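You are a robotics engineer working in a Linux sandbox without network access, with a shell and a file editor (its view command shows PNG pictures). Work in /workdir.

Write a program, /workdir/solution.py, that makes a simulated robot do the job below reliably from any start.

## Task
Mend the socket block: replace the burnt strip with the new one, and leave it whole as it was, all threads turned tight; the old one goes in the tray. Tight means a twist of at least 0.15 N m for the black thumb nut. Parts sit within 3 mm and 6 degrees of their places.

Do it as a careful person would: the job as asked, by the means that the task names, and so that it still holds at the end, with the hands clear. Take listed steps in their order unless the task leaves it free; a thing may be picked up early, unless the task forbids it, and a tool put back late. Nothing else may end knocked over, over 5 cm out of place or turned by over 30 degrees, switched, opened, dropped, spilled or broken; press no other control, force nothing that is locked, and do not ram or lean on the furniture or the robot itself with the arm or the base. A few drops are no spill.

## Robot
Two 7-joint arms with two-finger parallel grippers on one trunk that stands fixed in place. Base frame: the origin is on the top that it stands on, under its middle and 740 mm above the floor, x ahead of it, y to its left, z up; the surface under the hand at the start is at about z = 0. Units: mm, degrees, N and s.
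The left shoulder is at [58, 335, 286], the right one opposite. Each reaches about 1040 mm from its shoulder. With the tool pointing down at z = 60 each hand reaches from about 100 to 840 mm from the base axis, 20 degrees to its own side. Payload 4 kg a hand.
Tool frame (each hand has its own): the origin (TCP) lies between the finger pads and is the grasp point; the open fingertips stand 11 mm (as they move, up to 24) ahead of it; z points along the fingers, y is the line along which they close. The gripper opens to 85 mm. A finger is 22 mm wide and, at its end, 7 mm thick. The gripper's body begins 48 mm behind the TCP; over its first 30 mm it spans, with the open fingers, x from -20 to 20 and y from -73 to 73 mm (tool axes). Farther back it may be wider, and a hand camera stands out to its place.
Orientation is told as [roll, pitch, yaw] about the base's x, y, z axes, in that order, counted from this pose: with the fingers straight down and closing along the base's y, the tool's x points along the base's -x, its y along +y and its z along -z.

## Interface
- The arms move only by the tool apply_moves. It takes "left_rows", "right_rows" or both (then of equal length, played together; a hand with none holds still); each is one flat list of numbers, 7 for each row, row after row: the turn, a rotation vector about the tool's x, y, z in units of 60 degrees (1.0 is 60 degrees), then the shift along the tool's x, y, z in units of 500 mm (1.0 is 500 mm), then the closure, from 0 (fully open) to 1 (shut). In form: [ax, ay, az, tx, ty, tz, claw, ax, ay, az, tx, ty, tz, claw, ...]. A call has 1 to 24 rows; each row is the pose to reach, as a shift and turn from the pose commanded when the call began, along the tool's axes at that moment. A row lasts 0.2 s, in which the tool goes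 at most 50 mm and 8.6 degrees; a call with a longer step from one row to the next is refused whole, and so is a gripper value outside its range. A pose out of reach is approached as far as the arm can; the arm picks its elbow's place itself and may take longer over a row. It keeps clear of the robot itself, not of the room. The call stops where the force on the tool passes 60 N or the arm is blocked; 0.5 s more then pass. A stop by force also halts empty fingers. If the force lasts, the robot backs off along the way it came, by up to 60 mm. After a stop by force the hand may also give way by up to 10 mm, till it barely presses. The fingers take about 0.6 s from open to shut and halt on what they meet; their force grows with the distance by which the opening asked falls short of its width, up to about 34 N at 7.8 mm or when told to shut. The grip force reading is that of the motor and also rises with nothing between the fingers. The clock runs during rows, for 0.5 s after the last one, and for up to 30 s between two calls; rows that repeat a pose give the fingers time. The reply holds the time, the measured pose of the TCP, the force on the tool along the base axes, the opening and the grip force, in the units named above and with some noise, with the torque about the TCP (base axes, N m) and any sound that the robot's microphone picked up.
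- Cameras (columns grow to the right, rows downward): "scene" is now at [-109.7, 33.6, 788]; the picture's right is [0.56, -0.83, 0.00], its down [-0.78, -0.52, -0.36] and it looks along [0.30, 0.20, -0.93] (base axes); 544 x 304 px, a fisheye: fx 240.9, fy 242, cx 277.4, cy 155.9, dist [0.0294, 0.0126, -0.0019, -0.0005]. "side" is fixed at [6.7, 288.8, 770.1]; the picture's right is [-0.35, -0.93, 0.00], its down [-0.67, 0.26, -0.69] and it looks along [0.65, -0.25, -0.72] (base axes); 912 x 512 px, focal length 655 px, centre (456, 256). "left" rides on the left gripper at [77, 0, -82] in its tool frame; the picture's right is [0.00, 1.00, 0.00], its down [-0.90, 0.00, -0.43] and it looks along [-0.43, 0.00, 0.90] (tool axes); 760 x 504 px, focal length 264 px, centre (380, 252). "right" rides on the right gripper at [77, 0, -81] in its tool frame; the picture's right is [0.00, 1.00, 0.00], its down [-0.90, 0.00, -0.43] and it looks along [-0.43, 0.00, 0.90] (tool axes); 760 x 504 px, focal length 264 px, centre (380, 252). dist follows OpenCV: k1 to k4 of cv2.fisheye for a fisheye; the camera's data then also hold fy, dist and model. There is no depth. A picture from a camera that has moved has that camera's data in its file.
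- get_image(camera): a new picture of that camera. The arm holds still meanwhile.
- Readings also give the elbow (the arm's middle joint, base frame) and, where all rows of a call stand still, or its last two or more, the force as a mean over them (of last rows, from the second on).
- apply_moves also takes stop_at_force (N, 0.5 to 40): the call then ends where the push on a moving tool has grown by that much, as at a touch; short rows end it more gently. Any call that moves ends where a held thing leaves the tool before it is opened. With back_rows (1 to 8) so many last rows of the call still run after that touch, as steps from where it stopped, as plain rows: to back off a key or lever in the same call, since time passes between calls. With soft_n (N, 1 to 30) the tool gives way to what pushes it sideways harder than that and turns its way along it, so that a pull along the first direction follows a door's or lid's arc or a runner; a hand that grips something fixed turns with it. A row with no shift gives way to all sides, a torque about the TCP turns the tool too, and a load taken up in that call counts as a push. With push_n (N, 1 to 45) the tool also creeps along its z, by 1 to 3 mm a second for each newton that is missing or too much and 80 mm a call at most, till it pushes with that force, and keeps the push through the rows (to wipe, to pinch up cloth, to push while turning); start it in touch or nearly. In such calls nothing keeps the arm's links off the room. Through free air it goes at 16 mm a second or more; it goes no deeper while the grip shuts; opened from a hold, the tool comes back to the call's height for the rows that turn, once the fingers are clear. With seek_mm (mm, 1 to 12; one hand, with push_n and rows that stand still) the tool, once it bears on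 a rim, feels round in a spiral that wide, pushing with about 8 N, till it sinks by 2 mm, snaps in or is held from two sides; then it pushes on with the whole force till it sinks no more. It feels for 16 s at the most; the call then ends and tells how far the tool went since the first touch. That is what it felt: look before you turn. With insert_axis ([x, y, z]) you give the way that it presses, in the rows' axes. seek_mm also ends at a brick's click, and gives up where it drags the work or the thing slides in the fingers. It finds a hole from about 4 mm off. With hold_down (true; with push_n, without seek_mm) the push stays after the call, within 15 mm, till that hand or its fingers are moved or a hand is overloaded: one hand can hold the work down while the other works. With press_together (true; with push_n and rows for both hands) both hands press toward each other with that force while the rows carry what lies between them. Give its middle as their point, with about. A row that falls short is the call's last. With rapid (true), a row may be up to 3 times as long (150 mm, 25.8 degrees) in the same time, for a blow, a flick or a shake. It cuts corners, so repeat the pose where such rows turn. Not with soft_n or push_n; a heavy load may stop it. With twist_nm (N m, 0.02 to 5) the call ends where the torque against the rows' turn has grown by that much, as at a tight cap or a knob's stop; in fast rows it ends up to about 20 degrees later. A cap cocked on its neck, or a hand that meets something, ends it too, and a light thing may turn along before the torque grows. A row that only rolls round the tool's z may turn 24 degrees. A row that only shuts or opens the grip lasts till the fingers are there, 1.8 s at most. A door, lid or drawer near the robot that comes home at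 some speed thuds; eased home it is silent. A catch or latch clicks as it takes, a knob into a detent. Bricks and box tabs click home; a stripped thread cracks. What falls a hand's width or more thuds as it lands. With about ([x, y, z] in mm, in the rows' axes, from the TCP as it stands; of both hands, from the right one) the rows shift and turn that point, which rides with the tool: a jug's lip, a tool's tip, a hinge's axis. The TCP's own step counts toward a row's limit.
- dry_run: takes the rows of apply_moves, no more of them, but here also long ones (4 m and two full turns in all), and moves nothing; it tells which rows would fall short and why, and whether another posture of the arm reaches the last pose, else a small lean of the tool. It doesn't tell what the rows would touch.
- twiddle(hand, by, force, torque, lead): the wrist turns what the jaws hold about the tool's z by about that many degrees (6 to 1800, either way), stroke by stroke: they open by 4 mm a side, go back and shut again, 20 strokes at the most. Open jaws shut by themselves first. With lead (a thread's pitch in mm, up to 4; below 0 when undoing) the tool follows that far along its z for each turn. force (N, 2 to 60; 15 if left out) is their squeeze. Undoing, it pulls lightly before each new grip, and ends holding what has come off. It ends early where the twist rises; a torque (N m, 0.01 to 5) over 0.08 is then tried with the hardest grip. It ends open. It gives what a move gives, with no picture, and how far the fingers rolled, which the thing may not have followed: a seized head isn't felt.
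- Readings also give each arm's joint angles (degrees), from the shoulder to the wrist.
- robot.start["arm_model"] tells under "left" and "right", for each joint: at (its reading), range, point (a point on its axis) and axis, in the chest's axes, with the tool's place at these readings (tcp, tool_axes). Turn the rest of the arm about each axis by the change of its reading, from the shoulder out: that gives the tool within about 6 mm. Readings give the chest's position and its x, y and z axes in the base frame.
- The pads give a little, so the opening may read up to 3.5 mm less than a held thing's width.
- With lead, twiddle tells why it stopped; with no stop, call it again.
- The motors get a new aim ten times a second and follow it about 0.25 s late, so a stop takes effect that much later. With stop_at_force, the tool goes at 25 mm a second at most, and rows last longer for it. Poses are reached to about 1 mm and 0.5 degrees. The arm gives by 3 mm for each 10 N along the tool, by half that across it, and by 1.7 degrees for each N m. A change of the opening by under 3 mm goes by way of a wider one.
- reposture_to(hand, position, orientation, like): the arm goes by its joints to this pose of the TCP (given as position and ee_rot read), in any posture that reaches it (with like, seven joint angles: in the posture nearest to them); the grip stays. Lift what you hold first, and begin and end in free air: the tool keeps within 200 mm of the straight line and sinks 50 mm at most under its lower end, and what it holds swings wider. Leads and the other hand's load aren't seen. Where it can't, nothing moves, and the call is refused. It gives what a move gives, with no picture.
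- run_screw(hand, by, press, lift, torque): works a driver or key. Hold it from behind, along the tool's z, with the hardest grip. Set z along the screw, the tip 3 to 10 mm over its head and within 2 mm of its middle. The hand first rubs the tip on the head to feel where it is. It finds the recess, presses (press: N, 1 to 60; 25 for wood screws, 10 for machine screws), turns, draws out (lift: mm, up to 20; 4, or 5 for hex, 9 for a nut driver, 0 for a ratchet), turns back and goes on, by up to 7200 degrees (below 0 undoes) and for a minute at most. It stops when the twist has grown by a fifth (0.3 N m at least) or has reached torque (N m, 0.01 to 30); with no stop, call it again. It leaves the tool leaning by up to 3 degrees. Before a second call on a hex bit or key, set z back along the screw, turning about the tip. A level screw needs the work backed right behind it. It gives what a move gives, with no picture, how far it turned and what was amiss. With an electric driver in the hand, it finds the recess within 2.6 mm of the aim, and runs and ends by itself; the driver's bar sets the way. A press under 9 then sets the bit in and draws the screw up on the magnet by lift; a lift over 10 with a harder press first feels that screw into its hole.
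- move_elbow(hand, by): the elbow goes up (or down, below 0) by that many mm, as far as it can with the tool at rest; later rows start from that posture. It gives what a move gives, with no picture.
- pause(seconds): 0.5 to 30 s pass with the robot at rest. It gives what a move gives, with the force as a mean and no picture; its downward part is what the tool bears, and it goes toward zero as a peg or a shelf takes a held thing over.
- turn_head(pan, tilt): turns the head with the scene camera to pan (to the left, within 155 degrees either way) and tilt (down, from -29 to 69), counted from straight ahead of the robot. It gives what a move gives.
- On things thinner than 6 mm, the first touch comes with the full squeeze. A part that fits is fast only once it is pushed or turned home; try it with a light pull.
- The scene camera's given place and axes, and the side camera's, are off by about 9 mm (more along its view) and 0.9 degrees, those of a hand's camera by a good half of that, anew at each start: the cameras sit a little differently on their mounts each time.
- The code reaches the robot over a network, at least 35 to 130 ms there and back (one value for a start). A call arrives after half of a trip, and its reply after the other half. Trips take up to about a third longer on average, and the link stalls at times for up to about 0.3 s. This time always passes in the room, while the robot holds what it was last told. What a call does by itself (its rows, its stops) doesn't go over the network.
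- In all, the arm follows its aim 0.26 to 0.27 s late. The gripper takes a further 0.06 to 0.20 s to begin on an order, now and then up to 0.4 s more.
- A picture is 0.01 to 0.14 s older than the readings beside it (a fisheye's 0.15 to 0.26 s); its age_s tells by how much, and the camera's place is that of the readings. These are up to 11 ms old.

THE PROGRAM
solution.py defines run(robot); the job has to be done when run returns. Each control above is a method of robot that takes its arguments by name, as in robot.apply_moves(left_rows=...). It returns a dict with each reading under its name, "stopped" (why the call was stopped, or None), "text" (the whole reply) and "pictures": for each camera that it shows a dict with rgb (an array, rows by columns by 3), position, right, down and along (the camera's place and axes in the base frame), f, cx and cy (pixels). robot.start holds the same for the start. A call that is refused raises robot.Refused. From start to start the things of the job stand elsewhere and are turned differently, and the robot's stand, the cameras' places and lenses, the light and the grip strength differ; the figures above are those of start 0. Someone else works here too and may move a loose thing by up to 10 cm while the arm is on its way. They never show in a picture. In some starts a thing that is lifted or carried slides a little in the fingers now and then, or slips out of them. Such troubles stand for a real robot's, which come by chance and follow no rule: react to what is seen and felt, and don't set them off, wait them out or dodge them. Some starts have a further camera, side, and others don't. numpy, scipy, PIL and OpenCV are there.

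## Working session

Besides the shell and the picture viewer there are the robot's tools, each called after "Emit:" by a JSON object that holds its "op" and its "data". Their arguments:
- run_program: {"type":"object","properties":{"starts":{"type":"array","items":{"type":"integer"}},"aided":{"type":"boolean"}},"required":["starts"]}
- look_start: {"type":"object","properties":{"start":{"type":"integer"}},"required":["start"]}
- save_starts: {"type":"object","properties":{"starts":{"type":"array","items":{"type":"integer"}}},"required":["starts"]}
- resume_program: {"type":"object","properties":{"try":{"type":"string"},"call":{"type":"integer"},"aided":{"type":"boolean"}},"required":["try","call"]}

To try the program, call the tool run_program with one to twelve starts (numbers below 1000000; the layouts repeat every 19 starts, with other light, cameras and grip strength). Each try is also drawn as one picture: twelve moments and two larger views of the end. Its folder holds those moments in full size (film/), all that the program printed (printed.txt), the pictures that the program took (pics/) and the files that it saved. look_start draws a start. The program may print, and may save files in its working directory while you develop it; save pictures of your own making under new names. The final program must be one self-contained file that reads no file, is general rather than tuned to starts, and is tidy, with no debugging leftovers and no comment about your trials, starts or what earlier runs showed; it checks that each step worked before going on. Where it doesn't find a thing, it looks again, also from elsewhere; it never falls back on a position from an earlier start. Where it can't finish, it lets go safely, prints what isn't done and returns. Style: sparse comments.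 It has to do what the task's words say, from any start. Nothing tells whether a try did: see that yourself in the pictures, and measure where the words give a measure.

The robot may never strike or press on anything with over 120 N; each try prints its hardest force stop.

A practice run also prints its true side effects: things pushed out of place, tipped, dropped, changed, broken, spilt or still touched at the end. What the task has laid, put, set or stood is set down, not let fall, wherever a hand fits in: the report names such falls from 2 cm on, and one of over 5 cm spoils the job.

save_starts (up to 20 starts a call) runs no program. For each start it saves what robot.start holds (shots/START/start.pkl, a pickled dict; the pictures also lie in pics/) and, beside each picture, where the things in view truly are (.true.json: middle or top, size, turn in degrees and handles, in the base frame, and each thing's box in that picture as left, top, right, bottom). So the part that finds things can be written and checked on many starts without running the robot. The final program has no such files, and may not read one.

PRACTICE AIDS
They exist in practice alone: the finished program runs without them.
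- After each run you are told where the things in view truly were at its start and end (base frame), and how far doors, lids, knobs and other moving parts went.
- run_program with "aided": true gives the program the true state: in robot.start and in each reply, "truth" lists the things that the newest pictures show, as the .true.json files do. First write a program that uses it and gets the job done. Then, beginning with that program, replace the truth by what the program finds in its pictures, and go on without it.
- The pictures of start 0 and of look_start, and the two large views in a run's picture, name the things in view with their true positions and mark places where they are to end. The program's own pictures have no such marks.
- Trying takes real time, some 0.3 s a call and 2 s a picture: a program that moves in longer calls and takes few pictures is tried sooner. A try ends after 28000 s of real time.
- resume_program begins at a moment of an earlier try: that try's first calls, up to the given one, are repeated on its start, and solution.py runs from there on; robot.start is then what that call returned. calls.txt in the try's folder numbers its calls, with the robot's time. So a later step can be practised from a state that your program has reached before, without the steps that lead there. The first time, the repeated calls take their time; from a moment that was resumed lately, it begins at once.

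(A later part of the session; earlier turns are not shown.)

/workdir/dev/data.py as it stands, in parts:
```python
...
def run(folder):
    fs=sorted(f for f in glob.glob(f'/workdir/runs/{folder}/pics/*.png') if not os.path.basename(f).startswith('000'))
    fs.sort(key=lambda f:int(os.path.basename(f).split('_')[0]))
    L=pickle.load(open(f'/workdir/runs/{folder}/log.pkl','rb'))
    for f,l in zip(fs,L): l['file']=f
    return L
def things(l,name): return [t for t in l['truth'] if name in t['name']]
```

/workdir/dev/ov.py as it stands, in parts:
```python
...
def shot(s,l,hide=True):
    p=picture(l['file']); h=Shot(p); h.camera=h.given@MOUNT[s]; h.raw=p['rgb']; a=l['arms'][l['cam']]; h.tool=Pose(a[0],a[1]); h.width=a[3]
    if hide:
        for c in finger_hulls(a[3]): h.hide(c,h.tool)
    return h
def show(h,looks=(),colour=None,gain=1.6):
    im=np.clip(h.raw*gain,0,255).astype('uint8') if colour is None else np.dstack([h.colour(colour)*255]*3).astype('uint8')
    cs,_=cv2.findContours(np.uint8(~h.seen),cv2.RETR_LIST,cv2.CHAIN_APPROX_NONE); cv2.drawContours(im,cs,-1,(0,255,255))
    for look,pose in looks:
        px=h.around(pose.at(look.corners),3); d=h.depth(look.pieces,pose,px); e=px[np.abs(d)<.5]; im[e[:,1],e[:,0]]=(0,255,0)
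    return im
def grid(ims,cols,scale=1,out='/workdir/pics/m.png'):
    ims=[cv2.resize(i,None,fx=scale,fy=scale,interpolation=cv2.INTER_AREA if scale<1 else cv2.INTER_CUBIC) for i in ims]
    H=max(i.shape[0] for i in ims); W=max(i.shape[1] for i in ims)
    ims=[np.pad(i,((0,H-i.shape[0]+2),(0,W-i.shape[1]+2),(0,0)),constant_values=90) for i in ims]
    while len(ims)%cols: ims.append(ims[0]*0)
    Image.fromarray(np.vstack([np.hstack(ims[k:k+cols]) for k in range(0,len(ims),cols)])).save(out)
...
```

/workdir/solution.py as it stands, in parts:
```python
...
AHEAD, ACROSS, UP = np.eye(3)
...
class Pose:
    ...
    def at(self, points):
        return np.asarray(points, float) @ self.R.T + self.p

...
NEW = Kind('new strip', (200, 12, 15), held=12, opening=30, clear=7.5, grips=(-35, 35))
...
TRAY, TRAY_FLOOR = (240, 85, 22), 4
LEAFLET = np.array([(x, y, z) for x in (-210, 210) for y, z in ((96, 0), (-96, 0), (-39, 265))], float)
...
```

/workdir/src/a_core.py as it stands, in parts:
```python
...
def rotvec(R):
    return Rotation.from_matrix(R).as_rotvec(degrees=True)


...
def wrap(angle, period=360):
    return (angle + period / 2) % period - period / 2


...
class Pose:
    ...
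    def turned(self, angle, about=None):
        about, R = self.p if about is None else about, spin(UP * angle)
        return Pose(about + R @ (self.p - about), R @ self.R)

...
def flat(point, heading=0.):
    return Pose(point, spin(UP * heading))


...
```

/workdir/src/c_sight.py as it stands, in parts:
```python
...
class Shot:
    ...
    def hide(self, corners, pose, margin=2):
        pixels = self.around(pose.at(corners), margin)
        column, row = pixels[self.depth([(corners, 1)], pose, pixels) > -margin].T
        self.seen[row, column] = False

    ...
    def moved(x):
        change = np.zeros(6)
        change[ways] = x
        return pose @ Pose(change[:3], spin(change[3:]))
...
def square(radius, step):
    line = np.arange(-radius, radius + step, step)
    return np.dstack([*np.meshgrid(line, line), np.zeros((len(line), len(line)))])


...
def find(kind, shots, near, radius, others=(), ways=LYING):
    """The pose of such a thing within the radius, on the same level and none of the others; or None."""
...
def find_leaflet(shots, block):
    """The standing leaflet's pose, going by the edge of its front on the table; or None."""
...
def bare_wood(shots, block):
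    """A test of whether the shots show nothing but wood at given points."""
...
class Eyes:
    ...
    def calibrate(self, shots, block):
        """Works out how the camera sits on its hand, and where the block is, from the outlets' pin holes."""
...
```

```bash
cd /workdir && cat dev/data.py dev/ov.py dev/t2.py dev/t3.py dev/t4.py dev/fake.py dev/allfake.sh dev/mont.py; ls runs runs/013* | head -60
```

```text
import glob,pickle,json,sys,os
import numpy as np, cv2
from PIL import Image
np.set_printoptions(precision=2,suppress=True,linewidth=200)
def load(*names):
    G={}
    for f in names: exec(compile(open(f'/workdir/src/{f}.py').read(),f,'exec'),G)
    return {k:v for k,v in G.items() if not k.startswith('__')}
def picture(f):
    d=json.load(open(f[:-4]+'.json')); d['rgb']=np.array(Image.open(f).convert('RGB')); return d
def run(folder):
    fs=sorted(f for f in glob.glob(f'/workdir/runs/{folder}/pics/*.png') if not os.path.basename(f).startswith('000'))
    fs.sort(key=lambda f:int(os.path.basename(f).split('_')[0]))
    L=pickle.load(open(f'/workdir/runs/{folder}/log.pkl','rb'))
    for f,l in zip(fs,L): l['file']=f
    return L
def things(l,name): return [t for t in l['truth'] if name in t['name']]
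from data import *
globals().update(load('a_core','b_parts','c_sight'))
MOUNT={'013_start19':Pose([0.53,4.1,.57],spin([.22,0,-.31])),'013_start30':Pose([.43,2.78,7.46],spin([-.42,.02,-.29]))}
def shot(s,l,hide=True):
    p=picture(l['file']); h=Shot(p); h.camera=h.given@MOUNT[s]; h.raw=p['rgb']; a=l['arms'][l['cam']]; h.tool=Pose(a[0],a[1]); h.width=a[3]
    if hide:
        for c in finger_hulls(a[3]): h.hide(c,h.tool)
    return h
def show(h,looks=(),colour=None,gain=1.6):
    im=np.clip(h.raw*gain,0,255).astype('uint8') if colour is None else np.dstack([h.colour(colour)*255]*3).astype('uint8')
    cs,_=cv2.findContours(np.uint8(~h.seen),cv2.RETR_LIST,cv2.CHAIN_APPROX_NONE); cv2.drawContours(im,cs,-1,(0,255,255))
    for look,pose in looks:
        px=h.around(pose.at(look.corners),3); d=h.depth(look.pieces,pose,px); e=px[np.abs(d)<.5]; im[e[:,1],e[:,0]]=(0,255,0)
    return im
def grid(ims,cols,scale=1,out='/workdir/pics/m.png'):
    ims=[cv2.resize(i,None,fx=scale,fy=scale,interpolation=cv2.INTER_AREA if scale<1 else cv2.INTER_CUBIC) for i in ims]
    H=max(i.shape[0] for i in ims); W=max(i.shape[1] for i in ims)
    ims=[np.pad(i,((0,H-i.shape[0]+2),(0,W-i.shape[1]+2),(0,0)),constant_values=90) for i in ims]
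    while len(ims)%cols: ims.append(ims[0]*0)
    Image.fromarray(np.vstack([np.hstack(ims[k:k+cols]) for k in range(0,len(ims),cols)])).save(out)
if __name__=='__main__':
    s='013_start19'; L=run(s); L2=run('013_start30')
    a,b,c,d=shot(s,L[33]),shot(s,L[52]),shot(s,L[40]),shot(s,L[61]); e=shot(s,L[65]); f=shot(s,L[1])
    grid([show(a),show(b),show(c),show(a,(),'red'),show(a,(),'orange'),show(a,(),'grey'),show(a,(),'black'),show(a,(),'burnt'),show(a,(),'pin'),show(d,(),'orange'),show(e,(),'black'),show(b,(),'pin'),show(f,(),'paper'),show(f,(),'wood'),show(c,(),'red')],3,.8)
from ov import *
import time
def tp(t,h):
    yaw=h+wrap(t['yaw']-h,180); return flat([t['centre'][0],t['centre'][1],t['foot_top_z'][0]],yaw)
names={'new strip':NEW,'block cover':COVER,'white outlet':OUTLET,'thumb nut':NUT,'burnt strip':BURNT,'tray':TRAY}
want=sys.argv[1]
for s,hd in (('013_start19',0),('013_start30',45)):
    L=run(s); print(s); last=None
    for i,l in enumerate(L):
        if l['cam']!='left' or l['tag'].startswith(('lifted','before','recover')): continue
        h=None
        if want=='base':
            t=things(l,'blue')
            if not t or i>len(L)-13 or things(l,'block cover')[0]['foot_top_z'][0]>10: continue
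            P=tp(t[0],hd); P=P@flat((0,14,-18)); cands=[(BASE,P,LYING)]
        else:
            K=names[want]; cands=[(K.looks[0],tp(t,hd),LYING[:2] if K is NUT else LYING) for t in things(l,want)]
        for look,P,ways in cands:
            h=h or shot(s,l)
            if agreement(look,[h],P)[1]<.7: continue
            if want=="base": [h.hide(box(50,18,54,10)+AHEAD*u,P,0) for u in (150,-150)]
            t0=time.time(); F=fit([look],[h],P.moved((1.5,-1,0)),ways); ag=agreement(look,[h],F)
            if ag[0]>.3: print('%2d %-18s'%(i,l['tag'][:18]),P.p,'fit',F.p[:2],'%.2f'%wrap(F.heading-hd),'d',(F.p-P.p)[:2],'agree %.2f %.2f'%ag,'cam',F.local(h.camera.p).round(),'t %.2f'%(time.time()-t0))
from ov import *
import time,re
names={'new strip':(NEW,'new strip'),'cover':(COVER,'block cover'),'outlet':(OUTLET,'white outlet'),'thumb nut':(NUT,'thumb nut'),'burnt strip':(BURNT,'burnt strip')}
ims=[]
for s,hd in (('013_start19',0),('013_start30',45)):
    L=run(s); print(s)
    for i,l in enumerate(L):
        if l['cam']!='left' or not l['tag'].startswith(('lifted','before')): continue
        K,n=[v for k,v in names.items() if l['tag'].endswith(k)][0]
        h=shot(s,l); t=min(things(l,n),key=lambda t:norm(h.tool.p-t['centre']))
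        th=bearing(h.tool.R[:,1])+90
        P=flat([t['centre'][0],t['centre'][1],t['centre'][2]-K.size[2]/2],th); P=P.moved(h.tool.R[:,1]*(h.tool.R[:,1]@(h.tool.p-P.p)))
        ways={NUT:[0,2],OUTLET:[0,1,2]}.get(K,HELD)
        F=fit(K.looks[:1],[h],P,ways); ag=agreement(K.looks[0],[h],F); H=h.tool.inverse()@F; H0=h.tool.inverse()@P
        print('%2d %-26s'%(i,l['tag']),'truth',H0.p,t['tilt'],'fit',H.p,'pitch %.2f'%rotvec(P.R.T@F.R)[1],'agree %.2f %.2f'%ag)
        if K is NUT and 'seat' in l['tag'] or K is NUT and s[-2:]=='30' and i>55: ims+=[show(h,[(K.looks[0],F)],gain=3)[255:355,330:430],show(h,(),'black')[255:355,330:430]]
grid(ims,8,2.3)
from ov import *
import time,types
def truth(n,name):
    for f in glob.glob(f'/workdir/shots/{n}/pics/*.true.json'):
        for t in json.load(open(f))['things']:
            if name in t['name'] and 'centre' in t: return t
class R:
    Refused=Exception
for n in range(19):
    r=R(); r.start=pickle.load(open(f'/workdir/shots/{n}/start.pkl','rb')); t0=time.time()
    e=Eyes(Rig(r)); t=truth(n,'block cover'); out=[]
    for names in (('left','right','scene','side'),('left','right','scene'),('scene',)):
        c=list(rough_blocks([e.first[k] for k in names]))
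        out.append(' '.join('(%.0f %.0f %.0f)'%(*(p.p[:2]-t['centre'][:2]),wrap(p.heading-t['yaw'],180)) for p in c))
    print(n,' | '.join(out),'%.1f s'%(time.time()-t0))
"""Kinematic stand-in for the robot: checks the planning on all layouts without the simulator."""
import sys,pickle,json,glob,time,types
import numpy as np
src=''.join(open(f'/workdir/src/{f}.py').read() for f in ('a_core','b_parts','c_truth','d_job'))
G={}; exec(compile(src,'sol','exec'),G); globals().update({k:v for k,v in G.items() if not k.startswith('__')})
def truth(s):
    seen={}
    for f in glob.glob(f'/workdir/shots/{s}/pics/*.true.json'):
        for t in json.load(open(f))['things']:
            if 'centre' in t: seen[(t['name'],tuple(t['centre']))]=t
    T=list(seen.values())
    if not any('block leaflet' in t['name'] for t in T): T.append(dict(name='socket block leaflet',centre=[700,-285,133],size=[420,193,265],yaw=180,foot_top_z=[0,265]))
    return T
class Fake:
    class Refused(Exception): pass
    def __init__(s,n):
        s.start=pickle.load(open(f'/workdir/shots/{n}/start.pkl','rb')); s.T=truth(n); s.start['truth']=s.T
        s.C={k:Chain(s.start,k) for k in ('left','right')}; s.q={k:np.array(s.start[k+'_joint angles']) for k in s.C}
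        s.w={k:85. for k in s.C}; s.t=0; s.job=None; s.width=None; s.swings=0; s.cmd={}; s.pics=0
    def reply(s,stopped=None):
        r=dict(stopped=stopped,t=s.t)
        for k,C in s.C.items():
            P=C.forward(s.q[k])[0]
            r.update({k+'_position':P.p,k+'_ee_rot':Rotation.from_matrix(P.R@LEVEL).as_euler('xyz',degrees=True),k+'_joint angles':s.q[k],k+'_gripper_width':s.w[k],k+'_finger_force':0,k+'_wrist_force':[0,0,0],k+'_wrist_torque':[0,0,.4]})
        return r
    def apply_moves(s,left_rows=None,right_rows=None,**kw):
        k='left' if left_rows else 'right'; rows=np.array(left_rows or right_rows).reshape(-1,7); C=s.C[k]; P=C.forward(s.q[k])[0]
        way=[P@Pose(r[3:6]*500,spin(r[:3]*60)) for r in rows]; stopped=None
        fr=sys._getframe(1); names=[]; loc={}
        while fr: names.append(fr.f_code.co_name); loc={**fr.f_locals,**loc}; fr=fr.f_back
        if 'stop_at_force' in kw and 'reach_for' not in names and not ('hold_block' in names and loc['u'] in STUDS):
            way=[way[-1].moved(UP*(8 if 'set_down' in names else 5))]; stopped='touch'
        if 'twist_nm' in kw and loc['left']<.3: way=way[:1]; stopped='twist'
        prev=P
        for p in way:
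            if not stopped:
                rv=rotvec(prev.R.T@p.R); assert norm(p.p-prev.p)<50.5 and (norm(rv)<8.7 or (norm(rv[:2])<1 and norm(rv)<24)),(names[:6],rv,p.p-prev.p)
            qs=C.trace(s.q[k],between(prev,p,20,8))
            if qs is None: print('   !! cannot follow',names[2:6],s.q[k]); break
            s.t+=max(.2,np.abs(qs[-1]-s.q[k]).max()/55); s.q[k]=qs[-1]; prev=p
        s.t+=.65
        w=85*(1-rows[-1,6])
        if w<1 and s.cmd.get(k,85)>1: w=loc['part'].kind.held if 'close_on' in names else 25 if 'screw_on' in names else 6 if loc.get('u') in STUDS else 0
        elif w<1: w=s.w[k]
        s.w[k]=w; s.cmd[k]=85*(1-rows[-1,6])
        return s.reply(stopped)
    def reposture_to(s,hand,position,orientation,like):
        s.t+=2+np.abs(s.q[hand]-like).max()/40; s.q[hand]=np.array(like); s.swings+=1; return s.reply()
    def get_image(s,camera):
        s.pics+=1
        T=[t for t in s.T if 'leaflet' in t['name'] or 'tray' in t['name']] if s.job.parts else s.T
        for p in s.job.parts: T=T+[dict(name=NAMES[p.kind.name],centre=p.pose.p,size=p.kind.size,yaw=p.pose.heading,foot_top_z=[p.pose.p[2],p.pose.p[2]+p.kind.size[2]])]
        return dict(truth=T)
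if __name__=='__main__':
    import os; os.chdir('/tmp'); verbose='-v' in sys.argv
    for n in [int(a) for a in sys.argv[1:] if a!='-v']:
        f=Fake(n); job=f.job=Job(f); t=time.time()
        G['note']=lambda *a: print('  %.0f'%f.t,*a) if verbose or a[0] in ('fetch','strokes','hold','spot') else None
        try: job.mend(); print(n,'OK',end=' ')
        except (Stuck,Setback) as e: print(n,'FAILED',e,end=' ')
        print('sim %.0f s, swings %d, pics %d, cpu %.0f'%(f.t,f.swings,f.pics,time.time()-t))
cd /workdir
(python3 dev/fake.py 0 1 2 3 4 5 6 7 8 9 > /tmp/f1.txt 2>&1 & python3 dev/fake.py 10 11 12 13 14 15 16 17 18 > /tmp/f2.txt 2>&1; wait); cat /tmp/f1.txt /tmp/f2.txt | grep -v -E "spot|strokes|hold \(" | sed -E 's/np.float64//g; s/([0-9]\.[0-9])[0-9]+/\1/g; s/  */ /g' | cut -c1-200
import sys
from PIL import Image, ImageOps
import numpy as np
def mont(files,out,cols=2,scale=1,gain=1.5,crop=None):
    ims=[Image.open(f).convert('RGB') for f in files]
    if crop: ims=[i.crop(crop) for i in ims]
    w=int(max(i.width for i in ims)*scale);h=int(max(i.height for i in ims)*scale)
    W=Image.new('RGB',(w*cols,h*((len(ims)+cols-1)//cols)))
    for k,i in enumerate(ims):
        i=i.resize((int(i.width*scale),int(i.height*scale)),Image.LANCZOS)
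        i=Image.fromarray(np.clip(np.array(i)*float(gain),0,255).astype('uint8'))
        W.paste(i,(k%cols*w,k//cols*h))
    W.save(out)
if __name__=='__main__':
    import argparse
    a=argparse.ArgumentParser();a.add_argument('f',nargs='+');a.add_argument('-o',default='pics/m.png');a.add_argument('-c',type=int,default=2);a.add_argument('-s',type=float,default=1);a.add_argument('-g',type=float,default=1.5);a.add_argument('--crop')
    a=a.parse_args();mont(a.f,a.o,a.c,a.s,a.g,a.crop and tuple(map(int,a.crop.split(','))))
runs:
002_start0
003_start3
004_start3
005_start3
006_start0
007_start0
008_start0
009_start0
010_start0
011_start0
012_start0
013_start19
013_start30

runs/013_start19:
calls.txt
film
film.png
log.pkl
pics
printed.txt
solution.py

runs/013_start30:
calls.txt
film
film.png
log.pkl
pics
printed.txt
solution.py
```

View /workdir/runs/013_start30/film.png

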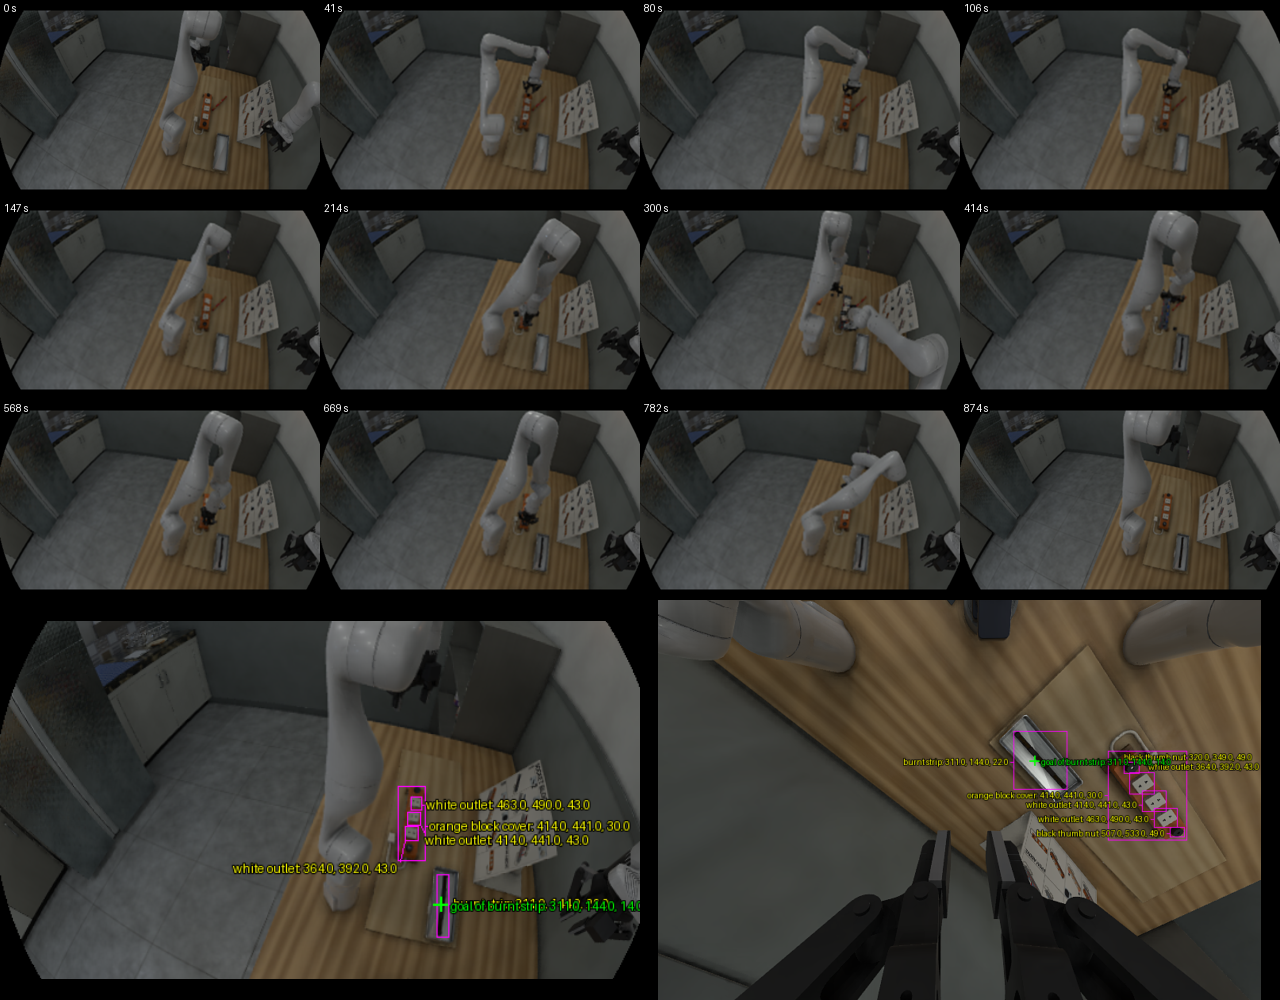

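```bash
cd /workdir && cut -c1-170 runs/013_start30/printed.txt | grep -v -E " (undo|do) " | head -150; cd dev; python3 -c "
from data import *
for i,l in enumerate(run('013_start30')): print(i,l['cam'][0],l['tag'],end=' | ')
"
```

```text
34 located new strip [562. 445.  10.] 13.0 shift 0.0
34 spot outlet 70 130 0.0
34 spot outlet 0 130 0.0
34 spot outlet -40 210 0.0
34 spot thumb nut 130 120 0.0
34 spot thumb nut -130 -80 10
34 spot cover 160 220 0.0
37 located thumb nut [506. 534.  42.] 45.0 shift 0.9
37 strokes 0 23.987690365315657 150
44 closed thumb nut [505.5 534.7  67.9] 25.7 held [ 0.3  0.  25.9]
57 closed thumb nut [505.9 534.2  68.8] 24.2 held [ 0.2  0.  26. ]
69 closed thumb nut [505.8 534.2  69. ] 25.5 held [ 0.1  0.  25.3]
82 closed thumb nut [506.2 534.4  70.8] 25.5 held [ 0.4 -0.  26.3]
94 closed thumb nut [506.5 534.1  71.4] 24.1 held [ 0.4 -0.  26.1]
107 closed thumb nut [506.1 534.2  71.6] 25.6 held [ 0.3  0.  25.4]
119 closed thumb nut [506.7 534.4  72.5] 25.6 held [ 0.7 -0.  25.5]
132 closed thumb nut [506.1 534.3  73.7] 24.1 held [ 0.4 -0.  25.9]
138 pull [506.1 533.4  77.3] [ 0.3  0.9 -0.3]
140 lifted [505.4 534.1  89.9] [ 0.1 -0.1  0.2] 24.1
147 set down True [-0.4 -0.1  0.3] [-0.2  0.4  0.3]
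153 located thumb nut [321. 348.  42.] 45.0 shift 1.4
153 strokes 0 3.124999564693807 150
163 closed thumb nut [321.8 348.7  67.8] 25.0 held [ 1.  -0.  25.8]
175 closed thumb nut [320.7 348.2  67.8] 26.1 held [-0.1 -0.  25. ]
186 closed thumb nut [320.7 348.1  67.8] 24.9 held [-0.1 -0.  24.1]
198 closed thumb nut [321.1 348.1  69.3] 25.5 held [ 0.3  0.  24.8]
209 closed thumb nut [321.  348.4  70.1] 25.8 held [ 0.3 -0.  24.8]
222 closed thumb nut [321.  348.1  70.4] 24.6 held [ 0.1  0.  24.2]
234 closed thumb nut [320.9 348.   70.9] 25.6 held [-0.1  0.  23.9]
245 closed thumb nut [320.9 348.   72.4] 25.6 held [-0.1 -0.  24.6]
251 pull [320.3 348.2  76.2] [-0.2 -0.1 -0.2]
252 lifted [320.  348.3  84.3] [-0.  -0.1  0.1] 25.6
260 set down True [-0.3  0.1  0.2] [-1.2 -0.1  0. ]
266 located cover [413. 441.  18.] 45.0 shift 1.4
272 closed cover [412.8 440.2  46.7] 58.0 held [ 0.6  0.  28.7]
275 lifted [412.5 441.1  90.5] [-0.  -0.1 -0.7] 58.0
281 set down True [0.9 0.5 0.2] [-0.2  0.4 -0.5]
287 base [413.1 440.9   0. ] 45.0
288 located outlet [463. 490.  34.] 45.0 shift 1.6
290 located outlet [413. 441.  34.] 45.0 shift 1.4
291 located outlet [364. 391.  34.] 45.0 shift 1.6
293 hold (89.5, 10, 38, 0, np.float64(79.31458299703851), np.float64(79.31458299703851))
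305 holding [ 1.1  1.  -0.7] [-1.5 -3.5  8.1] 0.2 [ 72.4  55.3   2.2  75.8  37.   14.5 129.9]
312 closed outlet [462.3 490.5  65.4] 38.0 held [ 0.2  0.  31.4]
314 pulled [ 0.1  0.2 -0.2] pop [-0.9 -3.2 11.6]
315 lifted [462.  489.8  79.4] [0.1 0.1 0. ] 38.0
320 set down True [0.  0.1 0.9] [0.2 0.3 0.2]
330 closed outlet [412.5 441.4  65.9] 37.9 held [-0.1  0.  31.9]
332 pulled [-0.1 -0.  -0.1] pop [-0.8 -1.9 11.4]
333 lifted [412.9 440.8  79.7] [-0.1 -0.1 -0.1] 37.9
338 set down True [-0.1 -0.2  0.5] [-0.3 -0.7  0. ]
343 hold (89.5, 10, 38, 0, np.float64(86.04225841207278), np.float64(42.33922971035249))
354 holding [ 0.5  0.2 -6.4] [-0.7 -3.5  9.4] 5.6 [ 81.1  51.9  12.1  88.6  39.4   5.5 120.1]
361 closed outlet [363.8 391.7  65.8] 38.3 held [-0.4 -0.  31.8]
363 pulled [-1.6  2.3 -1.2] pop [-0.8 -3.4 12.2]
365 lifted [364.3 390.4  78.6] [-0.2  0.2 -0. ] 38.3
370 set down True [0.8 0.  0.4] [ 0.4 -0.2 -0.7]
390 base [414.1 442.9   0. ] 45.0
391 located burnt strip [404. 453.  18.] 45.0 shift 1.1
397 closed burnt strip [379.6 427.7  50.3] 12.0 held [35.1 -0.  32.3]
399 lifted [378.9 428.   76.5] [ 0.2  0.2 -0.4] 12.0
407 set down True [-0.2  0.1  0. ] [ 0.1  0.5 -0.5]
414 base [414.1 441.9   0. ] 45.0
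416 located new strip [562. 446.  10.] 13.0 shift 1.0
422 closed new strip [527.6 438.2  41.4] 11.9 held [35.2  0.  31.5]
424 lifted [528.2 438.7  77.3] [-0.1  0.2 -0.1] 11.9
434 seat (0, 0) [ 0.2  0.2 -0. ] [-0.5  0.3  1.3] 
438 located new strip [405. 451.  18.] 45.0 shift 1.2
440 located outlet [373. 585.   0.] 45.0 shift 2.2
446 closed outlet [372.8 585.2  31.3] 37.9 held [ 0.   0.  31.3]
448 lifted [372.9 585.5  77. ] [-0.2  0.2 -0.1] 37.9
456 seat (0, 0) [ 0.3 -0.5 -0.5] [-0.6  1.5  1.8] snap
461 located outlet [463. 490.  34.] 45.0 shift 1.3
462 located outlet [323. 535.   0.] 45.0 shift 1.8
470 closed outlet [323.1 534.6  31.9] 38.1 held [ 0.   0.  31.9]
473 lifted [323.1 534.9  77.1] [-0.1  0.1  0.1] 38.1
481 seat (0, 0) [-0.2 -0.7 -0.5] [0.1 0.6 0.6] snap
486 located outlet [414. 441.  34.] 45.0 shift 0.5
488 located outlet [240. 564.   0.] 45.0 shift 2.6
495 closed outlet [239.9 563.8  31.6] 38.1 held [ 0.2  0.  31.6]
497 lifted [239.7 563.9  77.3] [ 0.  -0.1  0.3] 38.1
506 seat (0, 0) [ 0.2 -0.1 -0.6] [ 0.6 -0.4  0.6] snap
510 located outlet [364. 392.  34.] 45.0 shift 1.1
512 base [414.1 440.9   0. ] 45.0
514 located cover [373. 712.   0.] 45.0 shift 0.9
523 closed cover [373.6 712.2  29. ] 58.2 held [-0.6  0.  29. ]
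526 lifted [373.1 711.9  91. ] [-0.1  0.1 -0.7] 58.2
536 seat (0, 0) [ 0.2  0.  -0.1] [-0.2 -0.1 -1. ] 
541 located cover [414. 440.  18.] 45.0 shift 1.0
543 located thumb nut [378. 293.  10.] -50.0 shift 0.7
548 closed thumb nut [378.4 293.2  37. ] 25.9 held [-0.5  0.  27. ]
551 lifted [378.7 292.4  85.8] [-0.1  0.1  0.1] 25.9
556 seat (0, 0) [-0.   0.3  5.3] [-0.7  0.1  0.6] 
559 seat (0, 1.3) [-1.1  1.3  4.8] [-0.2 -0.4 -0.3] 
563 seat (0, -1.3) [ 0.9 -0.1  6. ] [ 0.5 -0.7  1.2] 
568 seat (1.5, 0) [0.4 0.9 5.8] [-0.2  0.5  0.6] 
574 seat (-1.5, 0) [-0.9 -0.8  5.6] [ 1.2 -0.4  0.4] 
the thumb nut does not go into its place; trying again
574 recover [320.9 347.5  80.6] 25.9 [ 1.2 -0.4  0.4]
574 recover [240.3 -50.9 474.1] 19.7 [-0.1 -0.2  0. ]
580 located thumb nut [321. 348.  48.] -41.0 shift 5.2
586 closed thumb nut [321.1 348.4  74.3] 25.9 held [-0.2  0.  26.3]
588 lifted [320.9 347.6  86.5] [-0.2 -0.2  0.3] 25.9
594 seat (0, 0) [-0.6 -0.1  0.1] [0.9 0.5 0.8] 
699    creep -78.39982546698619 [-0.5  0.4  0.3] [0.  0.1 0.1] 24.0 None
700    creep -81.49895280298057 [-1.5  0.7  0.1] [-0.1  0.1  0.1] 24.0 None
702    creep -84.39860371674973 [-0.3  0.8 -0.1] [ 0.1 -0.  -0. ] 24.0 None
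703    creep -87.39842919649612 [-1.5  0.4 -0.2] [0.  0.1 0.1] 24.0 None
704    creep 269.6010472049944 [-1.   0.3  0.2] [ 0.  -0.1  0.1] 24.0 None
705    creep 266.80104720499435 [-1.8  1.  -0.2] [ 0.2 -0.2  0. ] 24.0 None
706    creep 263.80104719701944 [-0.8  1.9  0. ] [ 0.  -0.   0.2] 24.0 None
708    creep 260.90261798457226 [-2.5  1.2 -0.1] [ 0.  -0.2  0.3] 24.0 None
716 located thumb nut [421. 619.   0.] -23.0 shift 0.6
722 closed thumb nut [421.6 619.4  25.9] 24.8 held [-0.7 -0.  25.9]
725 lifted [421.3 619.5  86.3] [-0.1  0.1 -0. ] 24.8
733 seat (0, 0) [ 0.4  0.5 -0.3] [-0.1 -0.2 -0.6] 
843    creep -39.70157080350387 [-0.3 -0.7  0.2] [-0.   0.   0.1] 25.8 None
844    creep -42.901570803503915 [0.2 0.1 0.7] [-0.   0.1  0.1] 25.8 None
846    creep -45.80157080350392 [-0.   0.3  0.5] [-0.1  0.1  0.1] 25.8 None
847    creep -48.70104720499435 [0.4 0.1 0.4] [-0.1  0.   0.2] 25.8 None
848    creep -51.40104720499437 [ 0.4 -0.4  0.7] [-0.1  0.   0.1] 25.8 None
849    creep -54.40069813311854 [-0.2  0.   0.2] [-0.1  0.1  0.2] 25.8 None
850    creep -57.50034906709095 [ 0.  -0.2  0.8] [ 0.1 -0.1  0.3] 25.8 None
852    creep -60.30000000000001 [ 0.6 -0.4  0.8] [ 0.1 -0.2  0.3] 25.8 None
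853    creep -63.40052359691478 [ 0.2 -0.5  0.8] [-0.1  0.3  0.2] 25.8 None
854    creep -66.40052359691481 [ 0.  -0.1  0.4] [-0.1  0.2  0.3] 25.9 None
855    creep -69.4 [0.3 0.5 0.5] [ 0.1 -0.1  0.3] 25.9 None
856    creep -72.40034906709093 [ 0.4 -0.1  0.6] [-0.2  0.1  0.2] 25.9 None
871 base [414.1 440.9   0. ] 45.0
0 l survey | 1 l survey | 2 l survey | 3 l survey | 4 l survey | 5 l survey | 6 l locate new strip | 7 l locate thumb nut | 8 l lifted thumb nut | 9 l before setting thumb nut | 10 l locate thumb nut | 11 l lifted thumb nut | 12 l before setting thumb nut | 13 l locate cover | 14 l lifted cover | 15 l before setting cover | 16 l base | 17 l locate outlet | 18 l locate outlet | 19 l locate outlet | 20 r helper | 21 l lifted outlet | 22 l before setting outlet | 23 r helper | 24 l lifted outlet | 25 l before setting outlet | 26 r helper | 27 l lifted outlet | 28 l before setting outlet | 29 l tray | 30 l base | 31 l locate burnt strip | 32 l lifted burnt strip | 33 l before setting burnt strip | 34 l base | 35 l locate new strip | 36 l lifted new strip | 37 l before seating new strip | 38 l locate new strip | 39 l locate outlet | 40 l lifted outlet | 41 l before seating outlet | 42 l locate outlet | 43 l locate outlet | 44 l lifted outlet | 45 l before seating outlet | 46 l locate outlet | 47 l locate outlet | 48 l lifted outlet | 49 l before seating outlet | 50 l locate outlet | 51 l base | 52 l locate cover | 53 l lifted cover | 54 l before seating cover | 55 l locate cover | 56 l locate thumb nut | 57 l lifted thumb nut | 58 l before seating thumb nut | 59 l recover | 60 l locate thumb nut | 61 l lifted thumb nut | 62 l before seating thumb nut | 63 l locate thumb nut | 64 l lifted thumb nut | 65 l before seating thumb nut | 66 l base | 
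```

```bash
cd /workdir/dev && cat > t5.py <<'EOF'
from ov import *
import time,types
def tp(t,h):
    yaw=h+wrap(t['yaw']-h,180); return flat([t['centre'][0],t['centre'][1],t['foot_top_z'][0]],yaw)
ims=[]
for s,hd in (('013_start19',0),('013_start30',45)):
    L=run(s); shots=[shot(s,l) for l in L[:6]]
    for h in shots: h.camera=h.given
    T=tp(things(L[4],'block cover')[0],hd); T.p[2]=0
    guess=T.moved((20,-18,0)).turned(3)
    t0=time.time(); b=find(BLOCK,shots[1:2],guess,60); print('rough',None if b is None else (b.p-T.p,b.heading),time.time()-t0)
    b=b or guess
    e=Eyes.__new__(Eyes); t0=time.time(); block=e.calibrate(shots[2:],b); print(e.mount.p,rotvec(e.mount.R),block.p-T.p,block.heading,e.residual,time.time()-t0)
    for h in shots: h.camera=h.given@e.mount
    t0=time.time(); lf=find_leaflet(shots,block); t=[t for l in L[:6] for t in things(l,'block leaflet')][0]
    print('leaflet',None if lf is None else (lf.p,lf.heading),t['centre'],t['yaw'],t['size'],time.time()-t0)
    if lf is not None:
        for h in shots: h.hide(LEAFLET.corners,lf,6)
    t0=time.time(); tr=find(TRAY,shots,block.moved(UP*10),600); t=[t for l in L[:6] for t in things(l,'tray')][0]
    print('tray',None if tr is None else (tr.p,tr.heading),t['centre'],t['yaw'],time.time()-t0)
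    t0=time.time(); tr=find(NEW,shots,block.moved(UP*10),600); t=[t for l in L[:6] for t in things(l,'new strip')][0]
    print('new',None if tr is None else (tr.p,tr.heading),t['centre'],t['yaw'],time.time()-t0)
    bare=bare_wood(shots,block); pts=block.at(square(500,2.)); m=bare(pts.reshape(-1,3)).reshape(pts.shape[:2])
    ims+=[np.dstack([m*255]*3).astype('uint8')]+[show(shots[k],[(LEAFLET,lf)] if lf else []) for k in (0,1)]
grid(ims,3,.75)
EOF
python3 t5.py
```

```text
rough (array([1.58, 0.3 , 0.  ]), np.float64(-0.3831463794564911)) 1.5091097354888916
[0.25 4.84 0.26] [ 0.45  0.12 -0.45] [-1.19  0.03  0.29] 0.07794723703712236 (12, np.float64(0.1032677836344363)) 1.1595981121063232
leaflet (array([ 738.27, -289.91,    0.29]), np.float64(8.64506309235226)) [739.0, -283.0, 133.0] -171.0 [420.0, 193.0, 265.0] 3.0360143184661865
tray (array([460.91, 543.84,  10.29]), np.float64(-5.240519361854638)) [372.0, -68.0, 21.0] -180.0 6.317183017730713
new (array([974.27, -22.9 ,  10.29]), np.float64(-85.03845932885883)) [973.0, -22.0, 18.0] 95.0 14.258626222610474
rough (array([1.61, 0.92, 0.  ]), np.float64(44.66147095272726)) 1.724351406097412
[0.97 2.45 7.94] [-0.47 -0.18 -0.29] [-0.45 -0.51 -0.31] 44.990182712991356 (12, np.float64(0.08391364057372)) 3.5092389583587646
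leaflet (array([688.24, 198.4 ,  -0.31]), np.float64(40.338046062033186)) [684.0, 203.0, 133.0] -140.0 [420.0, 193.0, 265.0] 1.9508988857269287
tray (array([138.11, 759.74,   9.69]), np.float64(35.00757000755824)) [311.0, 144.0, 21.0] -135.0 6.756797790527344
new (array([561.67, 444.96,   9.69]), np.float64(12.94248186426627)) [562.0, 445.0, 18.0] -167.0 13.329648494720459
```

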